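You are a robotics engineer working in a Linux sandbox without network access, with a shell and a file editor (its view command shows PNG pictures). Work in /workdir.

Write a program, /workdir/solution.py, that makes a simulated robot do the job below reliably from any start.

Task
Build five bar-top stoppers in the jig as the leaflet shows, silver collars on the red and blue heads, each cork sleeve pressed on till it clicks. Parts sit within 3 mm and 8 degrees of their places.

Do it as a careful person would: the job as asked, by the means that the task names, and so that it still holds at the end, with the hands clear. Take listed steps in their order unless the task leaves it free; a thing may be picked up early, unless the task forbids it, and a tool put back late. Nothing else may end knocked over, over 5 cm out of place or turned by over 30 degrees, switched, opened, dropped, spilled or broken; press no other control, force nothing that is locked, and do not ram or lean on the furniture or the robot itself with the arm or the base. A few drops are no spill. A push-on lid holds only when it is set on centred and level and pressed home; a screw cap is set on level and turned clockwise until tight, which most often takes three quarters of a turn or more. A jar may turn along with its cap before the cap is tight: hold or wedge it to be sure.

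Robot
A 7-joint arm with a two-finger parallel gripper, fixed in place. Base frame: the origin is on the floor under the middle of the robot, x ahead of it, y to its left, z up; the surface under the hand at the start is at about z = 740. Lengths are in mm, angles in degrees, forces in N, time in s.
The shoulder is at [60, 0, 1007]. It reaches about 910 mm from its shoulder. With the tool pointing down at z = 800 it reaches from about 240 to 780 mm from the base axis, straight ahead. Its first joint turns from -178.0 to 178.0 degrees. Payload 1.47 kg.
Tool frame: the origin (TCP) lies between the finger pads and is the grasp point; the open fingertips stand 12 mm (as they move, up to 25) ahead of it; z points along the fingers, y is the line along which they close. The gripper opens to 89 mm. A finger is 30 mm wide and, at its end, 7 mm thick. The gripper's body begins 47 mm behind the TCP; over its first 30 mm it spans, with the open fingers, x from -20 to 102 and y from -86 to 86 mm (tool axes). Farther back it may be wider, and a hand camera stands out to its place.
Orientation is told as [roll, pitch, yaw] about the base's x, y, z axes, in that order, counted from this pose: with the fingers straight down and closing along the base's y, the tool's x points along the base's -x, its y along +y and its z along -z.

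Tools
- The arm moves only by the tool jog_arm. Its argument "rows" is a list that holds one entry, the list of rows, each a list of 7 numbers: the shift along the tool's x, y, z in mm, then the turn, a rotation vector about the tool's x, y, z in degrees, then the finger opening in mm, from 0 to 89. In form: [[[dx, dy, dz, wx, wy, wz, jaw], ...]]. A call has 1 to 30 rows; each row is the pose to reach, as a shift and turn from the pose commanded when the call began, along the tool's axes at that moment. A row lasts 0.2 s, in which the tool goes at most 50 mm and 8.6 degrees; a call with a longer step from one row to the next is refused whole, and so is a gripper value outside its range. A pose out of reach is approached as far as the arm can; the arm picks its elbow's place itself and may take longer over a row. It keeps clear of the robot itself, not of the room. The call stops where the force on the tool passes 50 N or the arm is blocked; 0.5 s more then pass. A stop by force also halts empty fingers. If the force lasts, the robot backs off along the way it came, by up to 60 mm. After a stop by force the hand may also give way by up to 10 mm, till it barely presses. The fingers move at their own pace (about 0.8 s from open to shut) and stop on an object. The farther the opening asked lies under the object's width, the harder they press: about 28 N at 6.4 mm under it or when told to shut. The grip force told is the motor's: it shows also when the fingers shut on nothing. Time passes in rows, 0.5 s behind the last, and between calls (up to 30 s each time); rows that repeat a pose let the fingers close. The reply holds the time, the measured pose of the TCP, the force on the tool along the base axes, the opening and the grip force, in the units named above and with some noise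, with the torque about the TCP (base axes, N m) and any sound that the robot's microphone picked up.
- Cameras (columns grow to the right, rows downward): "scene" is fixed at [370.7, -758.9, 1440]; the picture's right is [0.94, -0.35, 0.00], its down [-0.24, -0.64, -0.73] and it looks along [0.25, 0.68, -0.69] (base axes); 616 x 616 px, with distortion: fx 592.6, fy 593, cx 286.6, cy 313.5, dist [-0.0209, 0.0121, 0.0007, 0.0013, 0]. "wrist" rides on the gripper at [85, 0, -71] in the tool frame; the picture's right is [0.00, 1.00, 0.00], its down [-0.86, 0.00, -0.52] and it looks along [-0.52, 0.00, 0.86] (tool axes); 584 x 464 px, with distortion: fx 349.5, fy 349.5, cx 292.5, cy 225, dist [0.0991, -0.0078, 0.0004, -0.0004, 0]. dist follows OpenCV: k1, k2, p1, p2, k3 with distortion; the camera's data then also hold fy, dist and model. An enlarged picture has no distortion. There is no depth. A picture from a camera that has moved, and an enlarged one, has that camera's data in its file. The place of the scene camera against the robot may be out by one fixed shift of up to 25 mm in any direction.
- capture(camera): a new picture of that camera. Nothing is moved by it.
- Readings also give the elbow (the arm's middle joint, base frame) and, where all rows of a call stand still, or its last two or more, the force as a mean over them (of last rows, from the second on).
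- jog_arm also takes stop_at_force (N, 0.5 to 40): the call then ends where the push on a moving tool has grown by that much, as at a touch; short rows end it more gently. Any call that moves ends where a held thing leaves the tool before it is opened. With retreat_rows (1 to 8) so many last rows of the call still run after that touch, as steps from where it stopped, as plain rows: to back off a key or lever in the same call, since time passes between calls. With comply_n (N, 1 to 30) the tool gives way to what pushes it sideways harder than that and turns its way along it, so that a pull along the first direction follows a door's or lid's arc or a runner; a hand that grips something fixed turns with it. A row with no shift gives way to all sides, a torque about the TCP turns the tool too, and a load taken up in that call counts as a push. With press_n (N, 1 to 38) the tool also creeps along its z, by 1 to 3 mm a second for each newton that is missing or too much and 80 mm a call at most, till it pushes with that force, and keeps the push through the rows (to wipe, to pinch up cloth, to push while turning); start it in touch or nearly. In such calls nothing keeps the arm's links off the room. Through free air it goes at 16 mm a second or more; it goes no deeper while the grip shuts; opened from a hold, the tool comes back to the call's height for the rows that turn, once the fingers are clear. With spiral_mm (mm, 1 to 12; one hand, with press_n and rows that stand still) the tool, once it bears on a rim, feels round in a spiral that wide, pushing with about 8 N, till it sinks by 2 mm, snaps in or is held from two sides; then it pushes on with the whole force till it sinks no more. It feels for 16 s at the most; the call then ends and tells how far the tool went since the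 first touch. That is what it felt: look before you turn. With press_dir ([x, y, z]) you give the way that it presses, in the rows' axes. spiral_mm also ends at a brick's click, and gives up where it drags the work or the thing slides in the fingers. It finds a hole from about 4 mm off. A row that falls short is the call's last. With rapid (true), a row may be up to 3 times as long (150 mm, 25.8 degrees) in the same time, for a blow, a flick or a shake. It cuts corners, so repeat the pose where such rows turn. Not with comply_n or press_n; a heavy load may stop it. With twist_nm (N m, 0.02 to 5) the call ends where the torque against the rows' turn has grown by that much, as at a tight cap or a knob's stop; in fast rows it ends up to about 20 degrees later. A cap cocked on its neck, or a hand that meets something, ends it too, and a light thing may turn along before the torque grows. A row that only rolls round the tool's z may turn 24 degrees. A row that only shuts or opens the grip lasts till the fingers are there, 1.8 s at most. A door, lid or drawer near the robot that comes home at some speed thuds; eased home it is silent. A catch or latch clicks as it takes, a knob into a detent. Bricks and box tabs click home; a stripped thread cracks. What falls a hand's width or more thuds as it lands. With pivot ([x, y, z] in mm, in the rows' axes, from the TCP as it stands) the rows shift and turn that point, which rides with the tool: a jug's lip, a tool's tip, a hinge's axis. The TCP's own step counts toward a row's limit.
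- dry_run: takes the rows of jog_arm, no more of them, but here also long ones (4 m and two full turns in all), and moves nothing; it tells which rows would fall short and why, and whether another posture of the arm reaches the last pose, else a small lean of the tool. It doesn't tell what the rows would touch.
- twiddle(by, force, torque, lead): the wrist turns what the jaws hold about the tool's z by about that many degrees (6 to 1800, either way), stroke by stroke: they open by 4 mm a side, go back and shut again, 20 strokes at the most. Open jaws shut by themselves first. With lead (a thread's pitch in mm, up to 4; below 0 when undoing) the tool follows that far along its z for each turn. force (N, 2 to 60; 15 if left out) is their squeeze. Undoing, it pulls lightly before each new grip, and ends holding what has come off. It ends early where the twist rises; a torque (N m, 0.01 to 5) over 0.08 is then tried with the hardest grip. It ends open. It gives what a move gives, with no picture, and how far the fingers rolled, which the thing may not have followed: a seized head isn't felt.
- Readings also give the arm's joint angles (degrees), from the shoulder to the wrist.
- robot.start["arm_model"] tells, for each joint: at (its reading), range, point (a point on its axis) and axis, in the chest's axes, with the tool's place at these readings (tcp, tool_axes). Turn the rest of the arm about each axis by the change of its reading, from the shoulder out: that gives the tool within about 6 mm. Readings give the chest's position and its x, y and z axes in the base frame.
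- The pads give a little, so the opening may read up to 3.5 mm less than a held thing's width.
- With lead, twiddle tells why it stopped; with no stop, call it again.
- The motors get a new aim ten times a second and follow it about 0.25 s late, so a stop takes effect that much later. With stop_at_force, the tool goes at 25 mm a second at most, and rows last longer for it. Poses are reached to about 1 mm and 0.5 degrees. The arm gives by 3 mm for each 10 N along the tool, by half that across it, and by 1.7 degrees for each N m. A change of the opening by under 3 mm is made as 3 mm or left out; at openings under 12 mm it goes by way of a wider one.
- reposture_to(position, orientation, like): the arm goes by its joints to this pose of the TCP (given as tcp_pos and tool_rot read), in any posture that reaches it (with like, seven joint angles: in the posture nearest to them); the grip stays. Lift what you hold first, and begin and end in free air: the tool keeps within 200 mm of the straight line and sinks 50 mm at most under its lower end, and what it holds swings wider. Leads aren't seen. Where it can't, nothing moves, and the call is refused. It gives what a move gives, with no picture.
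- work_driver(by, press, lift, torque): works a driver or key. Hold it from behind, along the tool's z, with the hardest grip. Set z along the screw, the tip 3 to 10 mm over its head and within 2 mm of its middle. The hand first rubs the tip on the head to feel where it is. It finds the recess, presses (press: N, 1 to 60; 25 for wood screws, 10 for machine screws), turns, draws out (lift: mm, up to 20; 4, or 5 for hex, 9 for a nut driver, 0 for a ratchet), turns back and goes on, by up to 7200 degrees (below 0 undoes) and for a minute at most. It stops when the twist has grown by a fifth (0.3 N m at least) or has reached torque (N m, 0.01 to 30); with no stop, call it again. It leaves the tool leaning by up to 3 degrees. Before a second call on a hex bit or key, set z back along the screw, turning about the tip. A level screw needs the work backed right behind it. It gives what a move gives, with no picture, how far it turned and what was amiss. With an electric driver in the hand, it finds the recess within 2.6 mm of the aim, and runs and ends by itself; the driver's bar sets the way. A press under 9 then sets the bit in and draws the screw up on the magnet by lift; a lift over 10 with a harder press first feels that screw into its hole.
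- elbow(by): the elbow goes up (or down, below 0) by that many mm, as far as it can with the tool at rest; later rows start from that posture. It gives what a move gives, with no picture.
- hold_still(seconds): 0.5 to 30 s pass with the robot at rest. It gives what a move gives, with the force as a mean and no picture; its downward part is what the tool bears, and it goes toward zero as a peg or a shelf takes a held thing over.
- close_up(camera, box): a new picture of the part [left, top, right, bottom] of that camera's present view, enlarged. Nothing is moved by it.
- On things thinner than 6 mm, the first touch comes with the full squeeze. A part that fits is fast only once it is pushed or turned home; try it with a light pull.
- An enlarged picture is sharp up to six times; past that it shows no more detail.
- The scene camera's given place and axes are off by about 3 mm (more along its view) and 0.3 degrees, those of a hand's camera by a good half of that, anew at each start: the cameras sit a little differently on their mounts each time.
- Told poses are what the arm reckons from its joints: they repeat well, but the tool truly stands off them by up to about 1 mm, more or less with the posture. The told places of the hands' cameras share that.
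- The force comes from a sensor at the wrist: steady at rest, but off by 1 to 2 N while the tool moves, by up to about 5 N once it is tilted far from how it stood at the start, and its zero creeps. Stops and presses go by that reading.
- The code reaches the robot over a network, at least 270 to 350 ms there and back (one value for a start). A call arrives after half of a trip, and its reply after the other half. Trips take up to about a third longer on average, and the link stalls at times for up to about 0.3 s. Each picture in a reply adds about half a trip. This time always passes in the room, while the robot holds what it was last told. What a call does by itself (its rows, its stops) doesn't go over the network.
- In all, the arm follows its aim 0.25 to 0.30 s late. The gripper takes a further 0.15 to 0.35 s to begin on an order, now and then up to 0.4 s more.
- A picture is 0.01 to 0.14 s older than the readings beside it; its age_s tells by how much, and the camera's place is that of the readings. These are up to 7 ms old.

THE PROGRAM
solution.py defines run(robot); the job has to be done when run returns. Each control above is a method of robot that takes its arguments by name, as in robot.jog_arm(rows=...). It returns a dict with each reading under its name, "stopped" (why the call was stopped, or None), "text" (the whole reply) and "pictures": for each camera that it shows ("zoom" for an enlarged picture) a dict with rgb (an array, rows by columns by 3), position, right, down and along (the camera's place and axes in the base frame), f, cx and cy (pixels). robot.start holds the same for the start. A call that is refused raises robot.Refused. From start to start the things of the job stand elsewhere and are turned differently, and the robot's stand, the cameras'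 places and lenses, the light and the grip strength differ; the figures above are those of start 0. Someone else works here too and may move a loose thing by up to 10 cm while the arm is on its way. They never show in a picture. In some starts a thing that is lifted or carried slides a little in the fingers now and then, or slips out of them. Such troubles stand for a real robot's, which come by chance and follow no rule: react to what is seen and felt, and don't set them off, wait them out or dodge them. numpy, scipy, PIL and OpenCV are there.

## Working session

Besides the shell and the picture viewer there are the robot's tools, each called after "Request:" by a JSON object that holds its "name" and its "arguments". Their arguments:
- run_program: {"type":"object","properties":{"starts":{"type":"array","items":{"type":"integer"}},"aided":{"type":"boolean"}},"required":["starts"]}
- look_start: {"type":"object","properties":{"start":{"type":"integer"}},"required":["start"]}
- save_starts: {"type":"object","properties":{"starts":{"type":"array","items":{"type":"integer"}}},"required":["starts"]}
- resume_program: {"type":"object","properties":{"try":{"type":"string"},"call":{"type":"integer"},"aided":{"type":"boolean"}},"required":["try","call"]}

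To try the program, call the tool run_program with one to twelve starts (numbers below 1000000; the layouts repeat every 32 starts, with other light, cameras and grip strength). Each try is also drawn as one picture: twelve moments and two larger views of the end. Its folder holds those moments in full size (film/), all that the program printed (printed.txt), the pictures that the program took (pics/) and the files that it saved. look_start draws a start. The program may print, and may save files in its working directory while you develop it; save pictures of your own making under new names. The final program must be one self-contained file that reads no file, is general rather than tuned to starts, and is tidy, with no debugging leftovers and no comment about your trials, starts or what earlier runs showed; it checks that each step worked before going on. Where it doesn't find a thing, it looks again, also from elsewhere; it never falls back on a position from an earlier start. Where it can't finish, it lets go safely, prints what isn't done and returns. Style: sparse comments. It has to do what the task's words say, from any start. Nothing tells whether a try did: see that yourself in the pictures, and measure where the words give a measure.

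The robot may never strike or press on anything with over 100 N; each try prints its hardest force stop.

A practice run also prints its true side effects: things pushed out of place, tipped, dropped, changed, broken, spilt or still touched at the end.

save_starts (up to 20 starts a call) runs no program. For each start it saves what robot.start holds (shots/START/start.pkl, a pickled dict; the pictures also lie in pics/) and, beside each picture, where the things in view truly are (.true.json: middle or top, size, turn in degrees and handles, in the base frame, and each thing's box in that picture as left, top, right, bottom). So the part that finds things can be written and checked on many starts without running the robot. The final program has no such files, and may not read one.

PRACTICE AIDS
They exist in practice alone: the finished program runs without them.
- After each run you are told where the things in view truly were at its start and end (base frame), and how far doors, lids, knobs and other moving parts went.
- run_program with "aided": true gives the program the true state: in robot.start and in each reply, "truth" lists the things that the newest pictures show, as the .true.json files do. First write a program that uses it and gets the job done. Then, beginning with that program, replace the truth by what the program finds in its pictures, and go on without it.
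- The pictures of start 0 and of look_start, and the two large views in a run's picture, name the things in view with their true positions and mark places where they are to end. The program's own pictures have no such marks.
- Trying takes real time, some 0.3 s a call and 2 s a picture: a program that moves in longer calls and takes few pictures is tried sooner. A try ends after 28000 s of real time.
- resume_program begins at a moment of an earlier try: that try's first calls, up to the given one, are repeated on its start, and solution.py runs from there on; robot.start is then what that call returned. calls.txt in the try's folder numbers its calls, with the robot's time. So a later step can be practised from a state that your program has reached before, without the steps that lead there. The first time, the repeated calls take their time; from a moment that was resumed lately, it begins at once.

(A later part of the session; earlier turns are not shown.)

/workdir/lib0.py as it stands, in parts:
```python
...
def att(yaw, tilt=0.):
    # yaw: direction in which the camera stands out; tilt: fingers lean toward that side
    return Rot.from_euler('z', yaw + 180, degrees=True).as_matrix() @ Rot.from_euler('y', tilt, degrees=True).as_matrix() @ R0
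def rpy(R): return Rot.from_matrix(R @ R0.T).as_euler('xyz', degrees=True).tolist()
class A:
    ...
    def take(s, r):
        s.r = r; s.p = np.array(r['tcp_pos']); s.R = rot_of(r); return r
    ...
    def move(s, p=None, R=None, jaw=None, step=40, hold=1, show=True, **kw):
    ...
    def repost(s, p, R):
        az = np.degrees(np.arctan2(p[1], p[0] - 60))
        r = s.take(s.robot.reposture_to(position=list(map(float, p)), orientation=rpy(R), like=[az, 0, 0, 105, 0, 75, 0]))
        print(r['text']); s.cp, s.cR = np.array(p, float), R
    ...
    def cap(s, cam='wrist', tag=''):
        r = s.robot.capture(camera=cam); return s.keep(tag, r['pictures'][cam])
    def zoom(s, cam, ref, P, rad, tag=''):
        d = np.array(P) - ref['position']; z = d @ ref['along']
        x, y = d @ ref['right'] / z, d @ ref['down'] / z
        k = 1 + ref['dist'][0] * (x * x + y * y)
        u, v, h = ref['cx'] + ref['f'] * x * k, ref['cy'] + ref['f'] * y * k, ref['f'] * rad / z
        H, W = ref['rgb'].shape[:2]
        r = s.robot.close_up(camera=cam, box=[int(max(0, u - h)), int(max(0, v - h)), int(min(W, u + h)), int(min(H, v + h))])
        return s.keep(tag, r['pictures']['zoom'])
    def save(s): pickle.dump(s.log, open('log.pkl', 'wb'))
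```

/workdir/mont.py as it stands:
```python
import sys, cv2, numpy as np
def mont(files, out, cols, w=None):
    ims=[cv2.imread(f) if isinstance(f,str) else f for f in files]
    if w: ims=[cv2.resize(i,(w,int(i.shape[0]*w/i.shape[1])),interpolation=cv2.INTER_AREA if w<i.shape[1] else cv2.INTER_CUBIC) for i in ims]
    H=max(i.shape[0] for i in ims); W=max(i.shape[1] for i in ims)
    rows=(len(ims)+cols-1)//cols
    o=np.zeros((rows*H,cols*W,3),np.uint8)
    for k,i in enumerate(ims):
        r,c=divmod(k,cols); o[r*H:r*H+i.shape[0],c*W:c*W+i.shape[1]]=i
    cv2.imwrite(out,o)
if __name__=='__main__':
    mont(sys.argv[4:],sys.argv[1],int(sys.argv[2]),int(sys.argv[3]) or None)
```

View /workdir/tmp/a.png

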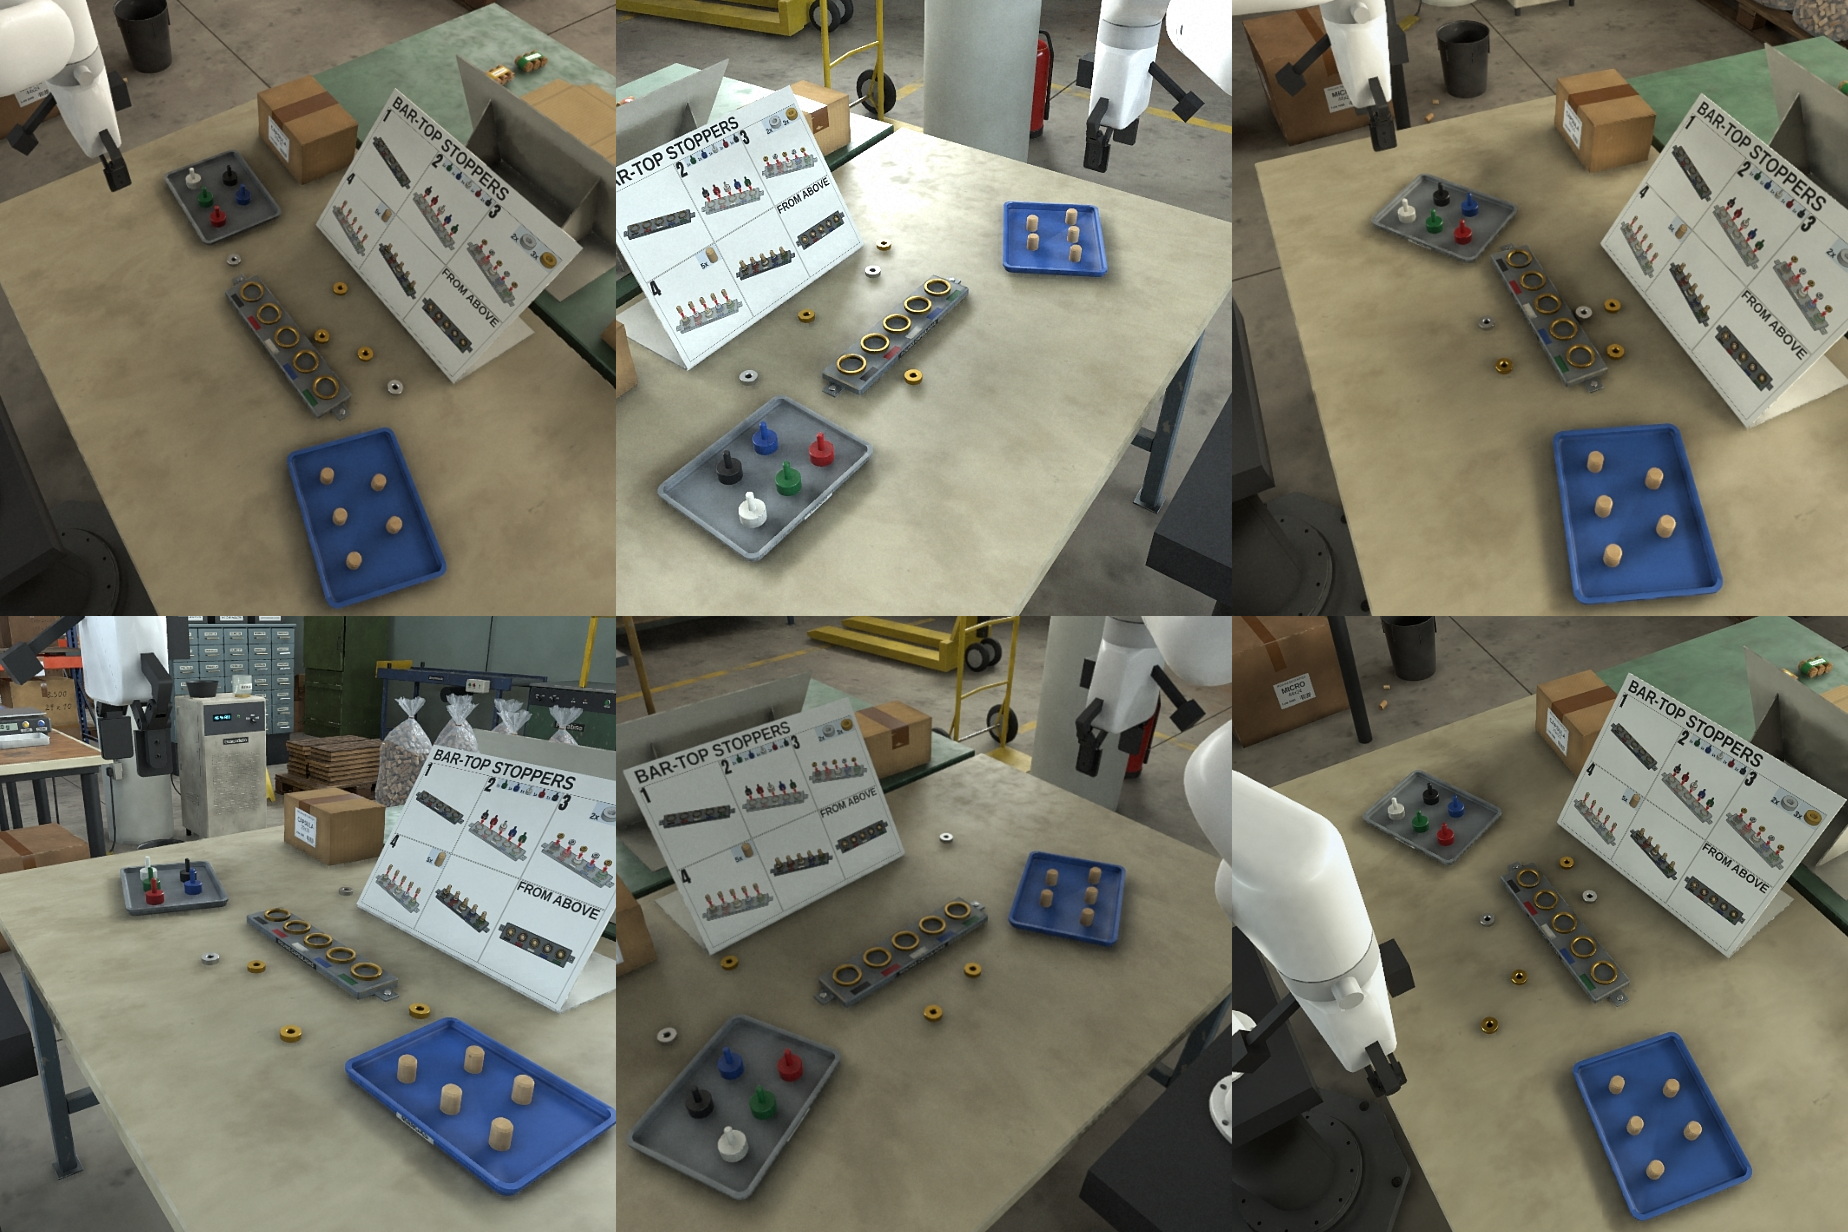

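```bash
cd /workdir; python3 mont.py tmp/a.png 3 480 runs/003_start0/pics/*zoom.png runs/003_start0/pics/0{10,70}_wrist.png
```

```text
(no output)
```

View /workdir/tmp/a.png

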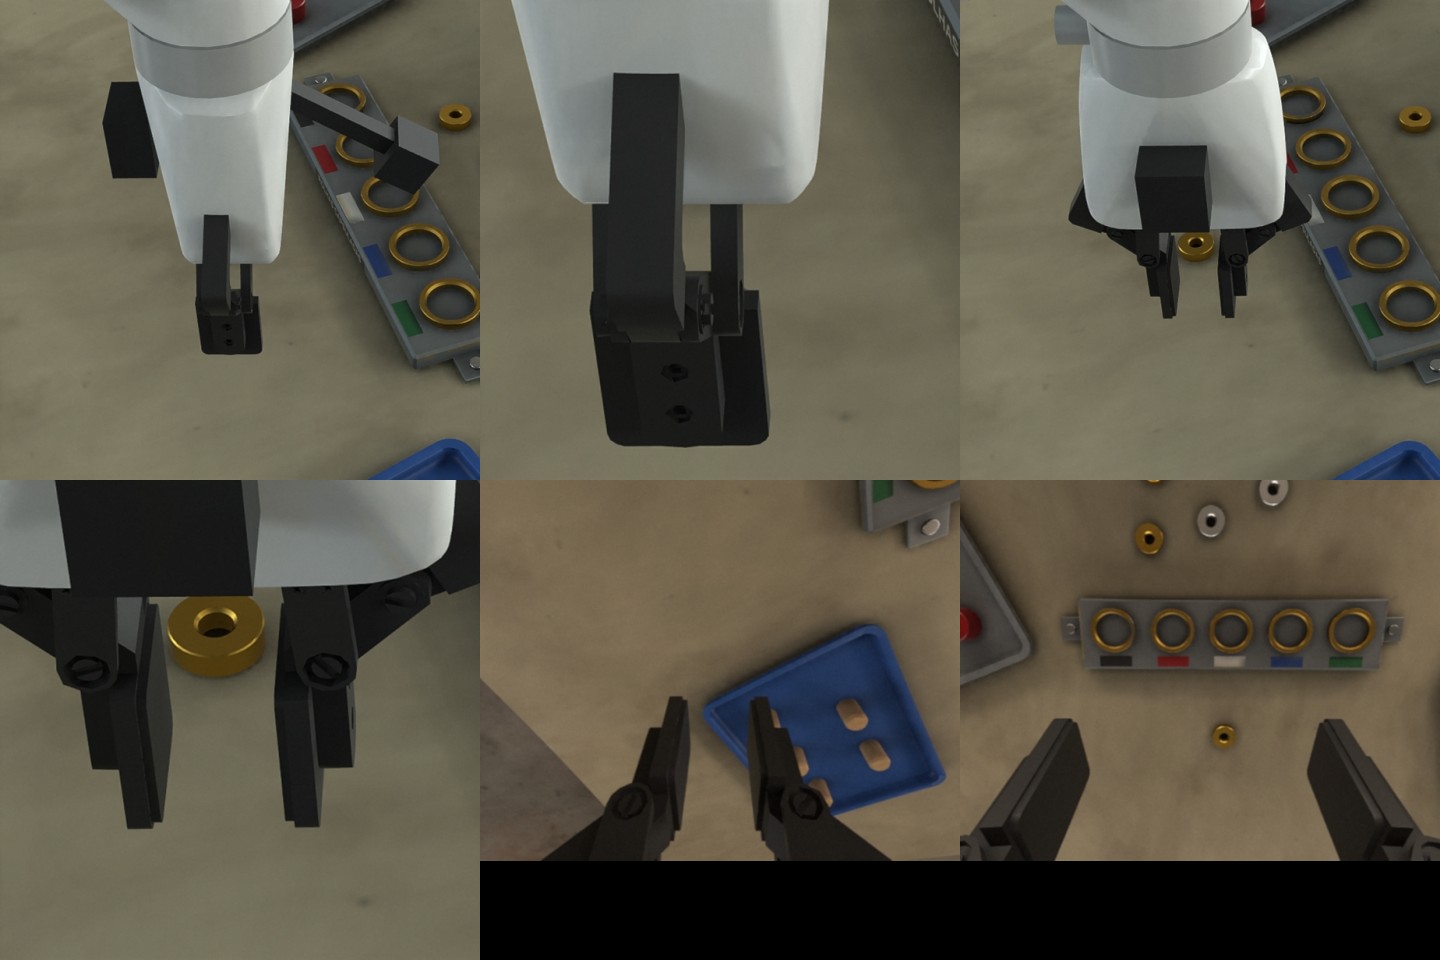

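```bash
cd /workdir; python3 - <<'EOF'
import pickle, numpy as np
L=pickle.load(open('runs/003_start0/log.pkl','rb')); p=L[-1]['pic']
for u,v in [(186,182),(258,182),(330,183),(402,183),(477,182)]:
    x,y=(u-p['cx'])/p['f'],(v-p['cy'])/p['f']; k=1+0.0991*(x*x+y*y)
    d=p['along']+x/k*p['right']+y/k*p['down']; print(p['position']+d*(757-p['position'][2])/d[2])
EOF
cat lib0.py - > solution.py <<'EOF'
def run(robot):
    a = A(robot)
    a.repost([480, 0, 950], att(0))
    for tag, P, rad, base in (('nest', [630, -35, 757], 36, 0), ('collar', [517, -76, 746], 22, 0), ('red', [638, 181, 762], 32, 10), ('white', [589, 295, 762], 32, 20), ('sleeve', [489, -371, 757], 24, -30)):
        P = np.array(P, float)
        for yaw, tilt, h in ((0, 0, 70), (70, 0, 70), (-70, 0, 70), (0, 30, 75), (0, -20, 85)):
            R = att(yaw + base, tilt)
            a.move(P - h * R[:, 2] + [0, 0, 25], R, show=False)
            a.move(P - h * R[:, 2], R, hold=2)
            w = a.cap('wrist', tag + '_full')
            a.zoom('wrist', w, P, rad, tag)
        a.move(a.cp + [0, 0, 40], show=False)
    a.save()
EOF
```

```text
[633.77155415  36.40468218 757.        ]
[634.14600023 -21.86527936 757.        ]
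[633.41601759 -80.86872587 757.        ]
[ 633.21323011 -139.16387237  757.        ]
[ 633.50409621 -197.53773181  757.        ]
```

Request:
{"name": "run_program", "arguments": {"starts": [0]}}

```text
start 0: the program ran to its end; ended at 163 s after 106 calls; force stops 0; side effects: none; picture: runs/004_start0/film.png
truly, at the start (base frame, mm): stopper head middle [667.0, 296.0, 766.0], turned -67.0 degrees; stopper collar middle [517.0, -76.0, 744.0], turned -47.0 degrees; stopper head middle [638.0, 181.0, 766.0], turned -67.0 degrees; stopper collar middle [762.0, -116.0, 744.0], turned 36.0 degrees; stopper head middle [589.0, 295.0, 766.0], turned -67.0 degrees; stopper collar middle [781.0, -7.0, 744.0], turned 73.0 degrees; stopper head middle [692.0, 237.0, 766.0], turned -67.0 degrees; stopper collar middle [737.0, -59.0, 744.0], turned 133.0 degrees; stopper head middle [613.0, 238.0, 766.0], turned -67.0 degrees; stopper collar middle [721.0, 0.0, 744.0], turned -89.0 degrees; cork sleeve middle [489.0, -371.0, 756.0], turned -77.0 degrees; cork sleeve middle [502.0, -432.0, 756.0], turned -77.0 degrees; cork sleeve middle [516.0, -492.0, 756.0], turned -77.0 degrees; cork sleeve middle [565.0, -385.0, 756.0], turned -77.0 degrees; cork sleeve middle [580.0, -447.0, 756.0], turned -77.0 degrees; head tray middle [646.0, 252.0, 747.0], turned -67.0 degrees
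truly, at the end (base frame, mm): stopper head middle [667.0, 296.0, 766.0], turned -67.0 degrees; stopper collar middle [517.0, -76.0, 744.0], turned -47.0 degrees; stopper head middle [638.0, 181.0, 766.0], turned -67.0 degrees; stopper head middle [589.0, 295.0, 766.0], turned -67.0 degrees; stopper head middle [692.0, 237.0, 766.0], turned -67.0 degrees; stopper head middle [613.0, 238.0, 766.0], turned -67.0 degrees; cork sleeve middle [484.0, -401.0, 756.0], turned -80.0 degrees; cork sleeve middle [502.0, -432.0, 756.0], turned -77.0 degrees; cork sleeve middle [516.0, -492.0, 756.0], turned -77.0 degrees; cork sleeve middle [565.0, -385.0, 756.0], turned -77.0 degrees; cork sleeve middle [580.0, -447.0, 756.0], turned -77.0 degrees; sleeve tray middle [537.0, -424.0, 747.0], turned -77.0 degrees
None None []
move [517. -76. 816.] -> [516.9, -76.0, 816.0] angerr [ 0.   0.  -0.1] F [0.5, 0.1, 0.4] op 89.0 0.0 t 38.4 None None []
move [517. -76. 816.] -> [517.0, -76.0, 816.0] angerr [ 0.1 -0.1  0.1] F [0.2, 0.1, 0.3] op 89.0 0.1 t 44.0 None None []
move [517. -76. 816.] -> [516.7, -76.0, 815.5] angerr [-0.2 -0.1 -0.1] F [0.1, -0.1, 0.5] op 89.0 0.1 t 51.7 None None []
move [479.5 -76.  811. ] -> [479.9, -76.5, 810.6] angerr [-0.1  0.1 -0.1] F [0.9, -0.1, 1.3] op 89.0 0.1 t 57.8 None None []
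move [546.1 -76.  825.9] -> [546.4, -76.4, 826.0] angerr [ 0.   0.  -0.2] F [-0.2, -0.3, 0.0] op 89.0 0.0 t 63.5 None None []
move [638. 181. 832.] -> [637.8, 181.3, 831.8] angerr [-0.1  0.1  0.1] F [0.1, -0.2, 0.6] op 89.0 0.1 t 70.4 None None []
move [638. 181. 832.] -> [637.9, 181.0, 831.9] angerr [-0.2  0.   0. ] F [0.2, 0.2, 0.6] op 89.0 0.0 t 76.3 None None []
move [638. 181. 832.] -> [638.4, 180.6, 831.3] angerr [-0.3  0.1  0.2] F [0.3, 0.2, 0.3] op 89.0 0.0 t 83.8 None None []
move [601.1 174.5 827. ] -> [601.1, 174.6, 827.1] angerr [ 0.  -0.1 -0. ] F [0.9, 0.2, 1.1] op 89.0 0.0 t 89.7 None None []
move [666.6 186.  841.9] -> [665.2, 185.3, 840.2] angerr [ 0.3 -1.9  0.2] F [-0.1, 0.0, 0.1] op 89.0 0.0 t 94.8 None None []
move [589. 295. 832.] -> [588.0, 294.9, 828.3] angerr [ 0.2 -1.5  0.1] F [0.4, -0.1, 0.3] op 89.0 0.0 t 101.5 None None []
move [589. 295. 832.] -> [587.6, 294.7, 828.6] angerr [ 0.4 -1.8  0.1] F [0.5, 0.1, 0.3] op 89.0 0.0 t 107.3 None None []
move [589. 295. 832.] -> [587.3, 294.5, 828.2] angerr [ 0.2 -1.8 -0.2] F [0.2, 0.2, 0.3] op 89.0 0.0 t 114.8 None None []
move [553.8 282.2 827. ] -> [552.7, 281.7, 822.7] angerr [ 0.1 -1.7 -0. ] F [0.9, -0.2, 1.2] op 89.0 0.1 t 120.6 None None []
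move [616.3 304.9 841.9] -> [614.5, 304.4, 839.8] angerr [ 0.2 -1.7 -0.1] F [0.0, -0.1, 0.2] op 89.0 0.0 t 126.1 None None []
move [ 489. -371.  827.] -> [488.1, -371.3, 817.4] angerr [ 0.2 -1.6  0. ] F [0.5, 0.1, 0.3] op 89.0 0.1 t 135.5 None None []
move [ 489. -371.  827.] -> [487.9, -371.2, 817.3] angerr [ 0.4 -1.7 -0.2] F [0.8, -0.1, 0.2] op 89.0 0.0 t 141.2 None None []
move [ 489. -371.  827.] -> [487.9, -371.3, 817.3] angerr [ 0.2 -1.8 -0. ] F [0.1, 0.1, 0.7] op 89.0 0.0 t 148.9 None None []
move [ 456.5 -352.2  822. ] -> [455.3, -352.0, 811.2] angerr [ 0.5 -1.8 -0. ] F [0.9, -0.1, 1.6] op 89.0 0.2 t 154.9 None None []
move [ 514.2 -385.5  836.9] -> [512.9, -386.3, 827.3] angerr [ 0.1 -1.9  0.1] F [-0.4, -0.5, 0.3] op 89.0 0.1 t 160.4 None None []
```

```bash
cd /workdir; python3 - <<'EOF'
import pickle, cv2
from mont import mont
L=pickle.load(open('runs/004_start0/log.pkl','rb'))
Z=[e for e in L if not e['tag'].endswith('_full')]
print([(e['pic']['rgb'].shape[:2], round(e['pic']['f'])) for e in Z][::5])
mont([cv2.resize(Z[i]['pic']['rgb'][...,::-1],(440,350)) for i in (0,3,4,5,8,9,10,13,14,15,20,24)],'tmp/a.png',3)
EOF
```

```text
[((462, 584), 1068), ((462, 584), 1723), ((462, 584), 1192), ((462, 584), 1176), ((462, 584), 1528)]
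```

View /workdir/tmp/a.png

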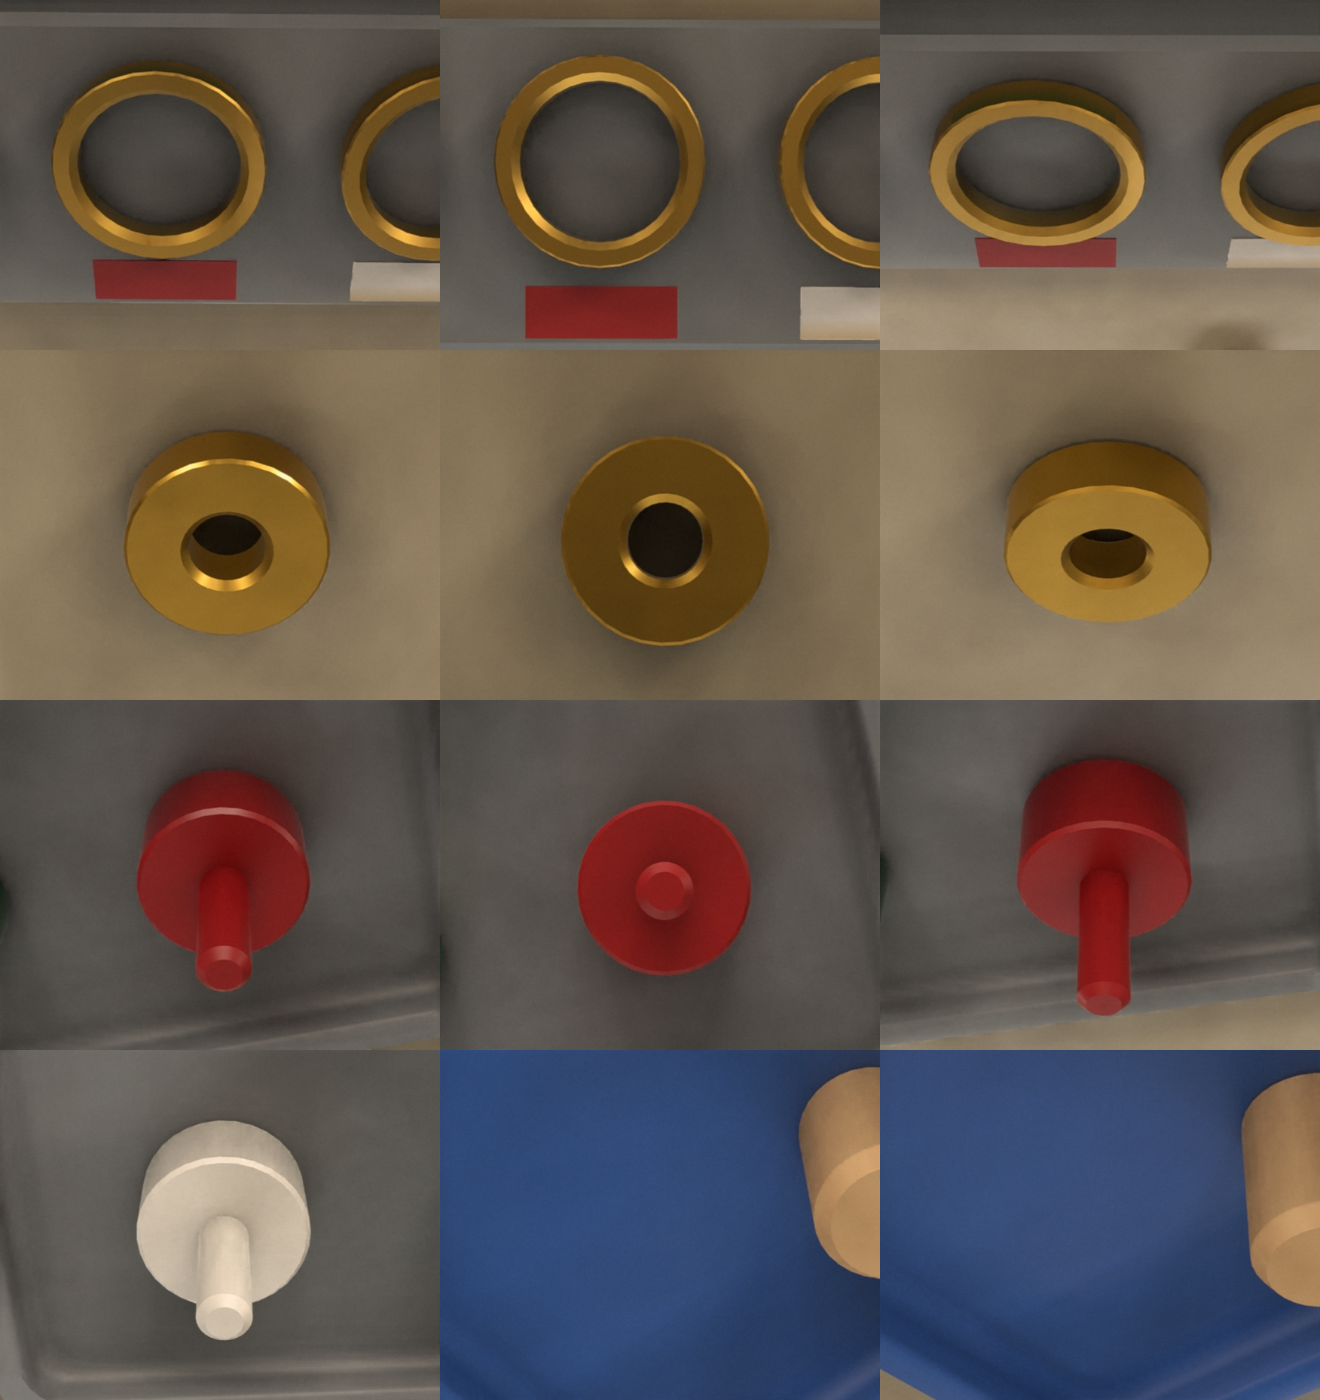

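```bash
cd /workdir; cat > geo.py <<'EOF'
import numpy as np, cv2
from scipy.spatial.transform import Rotation as Rot
UP = np.array([0., 0., 1.])
def unit(v): return v / np.linalg.norm(v, axis=-1, keepdims=True)
class View:
    def __init__(s, pic):
        s.rgb = np.asarray(pic['rgb']); s.h, s.w = s.rgb.shape[:2]
        s.c = np.array(pic['position'], float)
        s.axes = np.array([pic['right'], pic['down'], pic['along']], float)
        s.f = np.array([pic['f'], pic.get('fy', pic['f'])], float); s.mid = np.array([pic['cx'], pic['cy']], float)
        s.k = np.array(pic.get('dist', np.zeros(5)), float)
        s.img = cv2.GaussianBlur(np.log(s.rgb.astype(np.float32) + 25), (0, 0), 0.8)
    def warp(s, q):
        k1, k2, p1, p2, k3 = s.k; x, y = q[..., 0], q[..., 1]; r = x * x + y * y
        g = 1 + r * (k1 + r * (k2 + r * k3))
        return np.stack([x * g + 2 * p1 * x * y + p2 * (r + 2 * x * x), y * g + p1 * (r + 2 * y * y) + 2 * p2 * x * y], -1)
    def project(s, P):
        q = (P - s.c) @ s.axes.T
        return s.warp(q[..., :2] / q[..., 2:]) * s.f + s.mid
    def sample(s, uv):
        uv = uv.astype(np.float32)
        return cv2.remap(s.img, uv[..., 0], uv[..., 1], cv2.INTER_LINEAR, borderMode=cv2.BORDER_REPLICATE)
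def inside_fn(prof):
    m = np.zeros((600, 300), np.uint8)
    cv2.fillPoly(m, [np.round((np.array(prof) + [0, 10]) * 10 * 16).astype(np.int32)], 1, shift=4)
    return m
def edges(prof, eye, gap=1.5):
    """prof: list of (r,z); eye in the body frame. returns points, tangents, (vertex idx, frac), silhouette flag"""
    prof = np.array(prof, float); n = len(prof)
    seg = np.roll(prof, -1, 0) - prof; nrm = unit(np.stack([seg[:, 1], -seg[:, 0]], 1))
    rho, phi = np.hypot(*eye[:2]), np.arctan2(eye[1], eye[0])
    out = []
    for i, (r, z) in enumerate(prof):
        if r > 0:
            m = max(8, int(2 * np.pi * r / gap)); a = np.arange(m) * 2 * np.pi / m
            face = [nrm[j, 0] * (rho * np.cos(a - phi) - r) + nrm[j, 1] * (eye[2] - z) > 0 for j in (i - 1, i)]
            ok = face[0] | face[1]
            for aa, sil in zip(a[ok], (face[0] ^ face[1])[ok]):
                out.append([r * np.cos(aa), r * np.sin(aa), z, -np.sin(aa), np.cos(aa), 0, i, 0, sil, aa])
        if nrm[i, 0] > 0.1:
            c = (r - nrm[i, 1] * (eye[2] - z) / nrm[i, 0]) / rho
            m = int(np.linalg.norm(seg[i]) / gap)
            if abs(c) < 1:
                for aa in phi + np.arccos(c) * np.array([-1, 1]):
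                    for t in (np.arange(m) + .5) / max(m, 1):
                        rr, zz = prof[i] + t * seg[i]; d = unit(seg[i])
                        out.append([rr * np.cos(aa), rr * np.sin(aa), zz, d[0] * np.cos(aa), d[0] * np.sin(aa), d[1], i, t, 1, aa])
    out = np.array(out); P = out[:, :3]
    q = P[:, None] + unit(eye - P)[:, None] * np.arange(0.8, 60, 0.6)[:, None]
    m = cv2.erode(inside_fn(prof), np.ones((3, 3), np.uint8))
    hid = m[np.clip(np.round((q[..., 2] + 10) * 10), 0, 599).astype(int), np.clip(np.round(np.hypot(q[..., 0], q[..., 1]) * 10), 0, 299).astype(int)].any(1)
    return out[~hid]
EOF
cat > dims.py <<'EOF'
import pickle, sys
from geo import *
from mont import mont
from scipy.optimize import least_squares
np.set_printoptions(precision=2, suppress=True, linewidth=200)
def nest(p): ro, ri, c, h, e = p; return [(ri, -h), (ro, -h), (ro, -e), (ro - e, 0), (ri + c, 0), (ri, -c)]
def collar(p): ro, ri, c, e = p; return [(ri + c, 0), (ro - e, 0), (ro, e), (ro, 8 - e), (ro - e, 8), (ri + c, 8), (ri, 8 - c), (ri, c)]
def head(p): ro, h, e, rs, c, H = p; return [(0, 0), (ro - e, 0), (ro, e), (ro, h - e), (ro - e, h), (rs, h), (rs, H - c), (rs - c, H), (0, H)]
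def sleeve(p): ro, c, d = p; return [(0, 0), (ro, 0), (ro, 25 - d), (ro - c, 25), (0, 25)]
def assoc(v, prof, pos, win):
    E = edges(prof, v.c - pos); P = E[:, :3] + pos
    uv = v.project(P); t = unit(v.project(P + 0.1 * E[:, 3:6]) - uv); n = np.stack([-t[:, 1], t[:, 0]], 1)
    sc = v.f[0] / np.linalg.norm(v.c - pos)
    s = np.arange(-int(win * sc * 2) - 2, int(win * sc * 2) + 3) / 2
    I = v.sample(uv[:, None] + n[:, None] * s[:, None]); g = np.linalg.norm(I[:, 2:] - I[:, :-2], axis=-1); s = s[1:-1]
    pk = (g[:, 1:-1] >= g[:, 2:]) & (g[:, 1:-1] > g[:, :-2])
    k = (g[:, 1:-1] * pk * np.exp(-.5 * (s[1:-1] / (win * sc * .6)) ** 2)).argmax(1) + 1; i = np.arange(len(k))
    a, b, c = g[i, k - 1], g[i, k], g[i, k + 1]
    off = s[k] + .25 * (a - c) / np.minimum(a - 2 * b + c, -1e-6)
    w = np.minimum(b / .06, 1) * pk[i, k - 1] * (b > .015) * (uv > 5).all(1) * (uv < [v.w - 5, v.h - 5]).all(1)
    return E, uv + n * np.clip(off, -99, 99)[:, None], n, w, sc
def pts(prof, E):
    prof = np.array(prof); i = E[:, 6].astype(int); rz = prof[i] + E[:, 7:8] * (prof[(i + 1) % len(prof)] - prof[i])
    return np.stack([rz[:, 0] * np.cos(E[:, 9]), rz[:, 0] * np.sin(E[:, 9]), rz[:, 1]], 1)
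def coarse(v, prof, pos, rng=5):
    best = (-1, None)
    gx, gy = [cv2.Sobel(v.img, cv2.CV_32F, *o) / 8 for o in ((1, 0), (0, 1))]
    E = edges(prof, v.c - pos); P = E[:, :3] + pos
    uv = v.project(P); t = unit(v.project(P + 0.1 * E[:, 3:6]) - uv); n = np.stack([-t[:, 1], t[:, 0]], 1)
    for dx in np.arange(-rng, rng, .3):
        for dy in np.arange(-rng, rng, .3):
            q = np.clip(v.project(P + [dx, dy, 0]).round().astype(int), 0, [v.w - 1, v.h - 1])
            g = np.linalg.norm(gx[q[:, 1], q[:, 0]] * n[:, :1] + gy[q[:, 1], q[:, 0]] * n[:, 1:], axis=1)
            sc = (np.minimum(g, .08) * (1 + E[:, 8])).mean()
            if sc > best[0]: best = sc, pos + [dx, dy, 0]
    return best[1]
def study(V, fn, p, pos, fixed=(0,)):
    p = np.array(p, float); p0 = p.copy(); X = np.array([coarse(v, fn(p), np.array(pos, float)) for v in V])
    for win in (1.5, 1, .8, .6, .5, .4, .4):
        As = [assoc(v, fn(p), x, win) for v, x in zip(V, X)]
        def res(y):
            q = y[:len(p)]; Y = y[len(p):].reshape(-1, 3)
            return np.concatenate([((v.project(pts(fn(q), E) + x) - tg) * n).sum(1) * w / sc for v, x, (E, tg, n, w, sc) in zip(V, Y, As)] + [(q - p0)[list(fixed)] * 1000, (q - p0) * .05])
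        r = least_squares(res, np.r_[p, X.ravel()], loss='soft_l1', f_scale=.05); p, X = r.x[:len(p)], r.x[len(p):].reshape(-1, 3)
    print(fn.__name__, p, 'rms', np.sqrt(np.mean(r.fun ** 2))); print(X)
    ims = []
    for v, x in zip(V, X):
        im = v.rgb[..., ::-1].copy()
        for e in edges(fn(p), v.c - x):
            u = v.project(e[:3] + x); cv2.circle(im, tuple(u.round().astype(int)), 1, (0, 255, 0) if e[8] else (255, 255, 0), -1)
        ims.append(im)
    return ims
if __name__ == '__main__':
    L = pickle.load(open('runs/004_start0/log.pkl', 'rb'))
    G = lambda t: [View(e['pic']) for e in L if e['tag'] == t]
    ims = []
    ims += study(G('nest'), nest, [21.3, 16.6, 2, 7, .3], [633.5, -22, 757], fixed=(0,))[::4]
    ims += study(G('collar'), collar, [13, 4.9, 1.2, .5], [517, -76, 740])[::4]
    ims += study(G('red'), head, [16, 16, 1, 4.5, 1.8, 44], [638, 181, 744])[:1]
    study(G('white'), head, [16, 16, 1, 4.5, 1.8, 44], [589, 295, 744])
    ims += study(G('sleeve_full'), sleeve, [10, 1.7, 3], [484, -401, 744])[:1]
    mont(ims, 'tmp/a.png', 3)
EOF
python3 dims.py; python3 - <<'EOF'
import json,glob
for s in range(16):
    D={}
    for f in glob.glob(f'/workdir/shots/{s}/pics/*.true.json'):
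        for t in json.load(open(f))['things']:
            if not t['name'].startswith(('stopper','cork','head tray','sleeve tray')): D[t['name']]=(t['centre'],t['size'],t['yaw'])
    print(s,D)
EOF
```

```text
nest [21.3  16.24  1.55  5.54  0.43] rms 0.08719443954735955
[[633.92 -22.5  762.45]
 [633.89 -23.77 762.14]
 [634.99 -22.49 762.06]
 [633.05 -22.56 761.67]
 [634.94 -22.53 762.69]]
collar [13.    4.82  1.05  0.41] rms 0.0775341927970148
[[515.28 -76.66 741.32]
 [515.47 -78.61 741.18]
 [516.59 -75.83 741.25]
 [515.09 -76.54 740.2 ]
 [515.47 -76.74 741.72]]
head [16.   17.3   0.83  4.51  1.52 43.28] rms 0.0944261756087811
[[636.01 180.41 745.51]
 [637.22 178.83 745.75]
 [637.67 181.4  745.66]
 [636.19 180.16 744.33]
 [636.58 180.28 746.01]]
head [16.   15.65  0.    4.54  1.53 42.38] rms 0.06687573511983058
[[587.57 293.97 746.79]
 [588.4  292.56 747.03]
 [588.92 295.28 747.05]
 [587.7  293.61 746.12]
 [588.14 294.21 747.51]]
sleeve [10.    1.9   2.87] rms 0.10879104794955881
[[ 482.57 -400.63  745.39]
 [ 481.97 -401.69  746.04]
 [ 484.05 -400.46  745.13]
 [ 482.46 -400.15  744.94]
 [ 482.54 -400.49  745.9 ]]
0 {}
1 {}
2 {}
3 {}
4 {}
5 {}
6 {}
7 {}
8 {}
9 {}
10 {}
11 {}
12 {}
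13 {}
14 {}
15 {}
```

View /workdir/tmp/a.png

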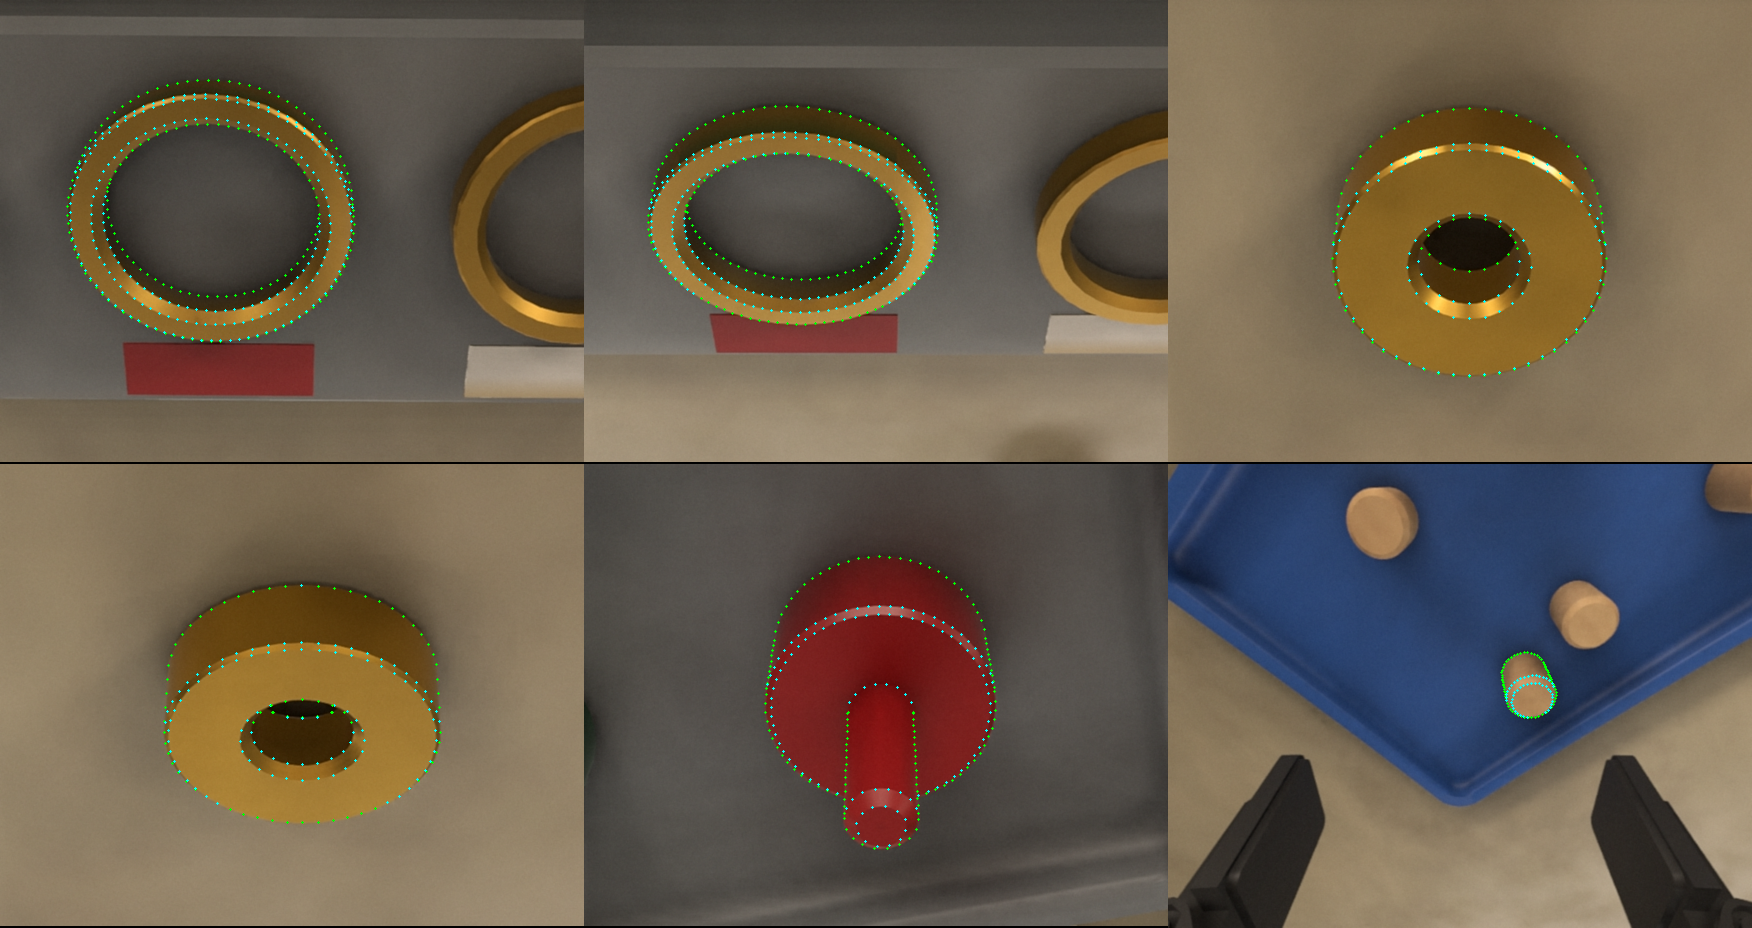

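```bash
cd /workdir; sed -i 's/s.img = cv2.GaussianBlur(np.log(s.rgb.astype(np.float32) + 25), (0, 0), 0.8)/s.img = cv2.GaussianBlur(s.rgb.astype(np.float32) \/ 110, (0, 0), 0.8)/' geo.py
cat > ba.py <<'EOF'
from dims import *
L = pickle.load(open('runs/004_start0/log.pkl', 'rb'))
G = lambda t: [View(e['pic']) for e in L if e['tag'] == t]
sets = [('nest', nest, [633.5, -22.5, 762]), ('collar', collar, [516, -76.5, 741]), ('red', head, [637, 180.5, 745]), ('white', head, [588, 294, 745]), ('sleeve_full', sleeve, [483, -401, 745])]
dims = {nest: np.array([21.5, 16.4, 1.5, 6, .4]), collar: np.array([13, 4.8, 1, .4]), head: np.array([16, 18, .8, 4.5, 1.5, 44]), sleeve: np.array([10, 2, 3.])}
items = []
for k, (t, fn, pos) in enumerate(sets):
    for v in G(t):
        x = coarse(v, fn(dims[fn]), np.array(pos, float), 3)
        for win in (1.2, .8, .6, .4, .4):
            E, tg, n, w, sc = assoc(v, fn(dims[fn]), x, win)
            x = least_squares(lambda y: ((v.project(E[:, :3] + y) - tg) * n).sum(1) * w / sc, x, loss='soft_l1', f_scale=.05).x
        items.append((k, fn, v, x, assoc(v, fn(dims[fn]), x, .4)))
fns = list(dims); cut = np.cumsum([0] + [len(dims[f]) for f in fns]); d0 = np.concatenate([dims[f] for f in fns])
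def corr(v, m, P):
    q = (P - v.c) @ v.axes.T; q = q + m[:3] + np.cross(np.radians(m[3:6]), q); return q @ v.axes + v.c
def res(y):
    m, X, d = y[:6], y[6:21].reshape(5, 3), y[21:]
    o = []
    for k, fn, v, x, (E, tg, n, w, sc) in items:
        j = fns.index(fn); o.append(((v.project(corr(v, m, pts(fn(d[cut[j]:cut[j + 1]]), E) + X[k])) - tg) * n).sum(1) * w / sc)
    return np.concatenate(o + [(d - d0) * .2])
r = least_squares(res, np.r_[np.zeros(6), np.ravel([s[2] for s in sets]), d0], loss='soft_l1', f_scale=.1)
m = r.x[:6]; X = r.x[6:21].reshape(5, 3); print('mount', m, 'rms', np.sqrt(np.mean(r.fun ** 2))); print(X)
for j, f in enumerate(fns): print(f.__name__, r.x[21:][cut[j]:cut[j + 1]])
for k, fn, v, x, _ in items: print(k, v.axes @ (x - corr(v, m, X[k])))
EOF
python3 ba.py
```

```text
mount [ 0.17  1.26  0.4  -0.1  -0.29  0.47] rms 0.1432922421978533
[[ 634.55  -23.1   760.38]
 [ 516.61  -77.37  740.63]
 [ 637.85  179.88  744.88]
 [ 589.19  293.83  745.24]
 [ 483.53 -401.83  744.69]]
nest [21.5  16.43  1.54  5.76  0.4 ]
collar [13.01  4.83  1.03  0.4 ]
head [16.02 17.43  0.81  4.53  1.53 43.45]
sleeve [9.94 1.86 2.94]
0 [-0.1   0.15 -0.27]
0 [ 0.15  0.04 -0.  ]
0 [ 0.05 -0.14 -0.04]
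0 [-0.01  0.03 -0.11]
0 [-0.06  0.04 -0.55]
1 [-0.04 -0.08 -0.24]
1 [ 0.03  0.06 -0.18]
1 [ 0.15  0.02 -0.27]
1 [-0.14 -0.06  0.  ]
1 [ 0.04 -0.02 -0.23]
2 [-0.2  -0.13  0.61]
2 [ 0.23 -0.5   0.28]
2 [ 0.06 -0.31  0.4 ]
2 [ 0.19 -0.02  0.93]
2 [ 0.01 -0.47  0.6 ]
3 [-0.02 -0.28  0.7 ]
3 [-0.13 -0.29  0.41]
3 [-0.08 -0.34  0.36]
3 [ 0.44 -0.1   0.61]
3 [-0.09 -0.49  0.14]
4 [ 0.27 -0.19  0.78]
4 [-0.02  0.17  0.31]
4 [ 0.05 -0.16  0.7 ]
4 [-0.1  -0.13  0.44]
4 [0.08 0.12 0.92]
```

```bash
cd /workdir; cat lib0.py - > solution.py <<'EOF'
def run(robot):
    a = A(robot); sc = robot.start['pictures']['scene']
    aim = sc['position'] + sc['along'] * (740 - sc['position'][2]) / sc['along'][2]
    az0 = np.degrees(np.arctan2(aim[1], aim[0] - 60))
    side = 1 if np.degrees(np.arctan2(a.p[1], a.p[0] - 60)) > az0 else -1
    for k, d in enumerate((44, 22, 0, -22, -44)):
        az = az0 + side * d
        p = np.array([60 + 555 * np.cos(np.radians(az)), 555 * np.sin(np.radians(az)), 1040])
        if k == 0:
            robot_text = a.take(robot.reposture_to(position=p.tolist(), orientation=rpy(att(az, 31)), like=[az, 0, 0, 105, 0, 45, 0])); a.cp, a.cR = p, att(az, 31)
        else: a.move(p, att(az, 31), show=False)
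        a.cap('wrist')
    print(round(az0), a.r['joint angles'])
EOF
```

```text
(no output)
```

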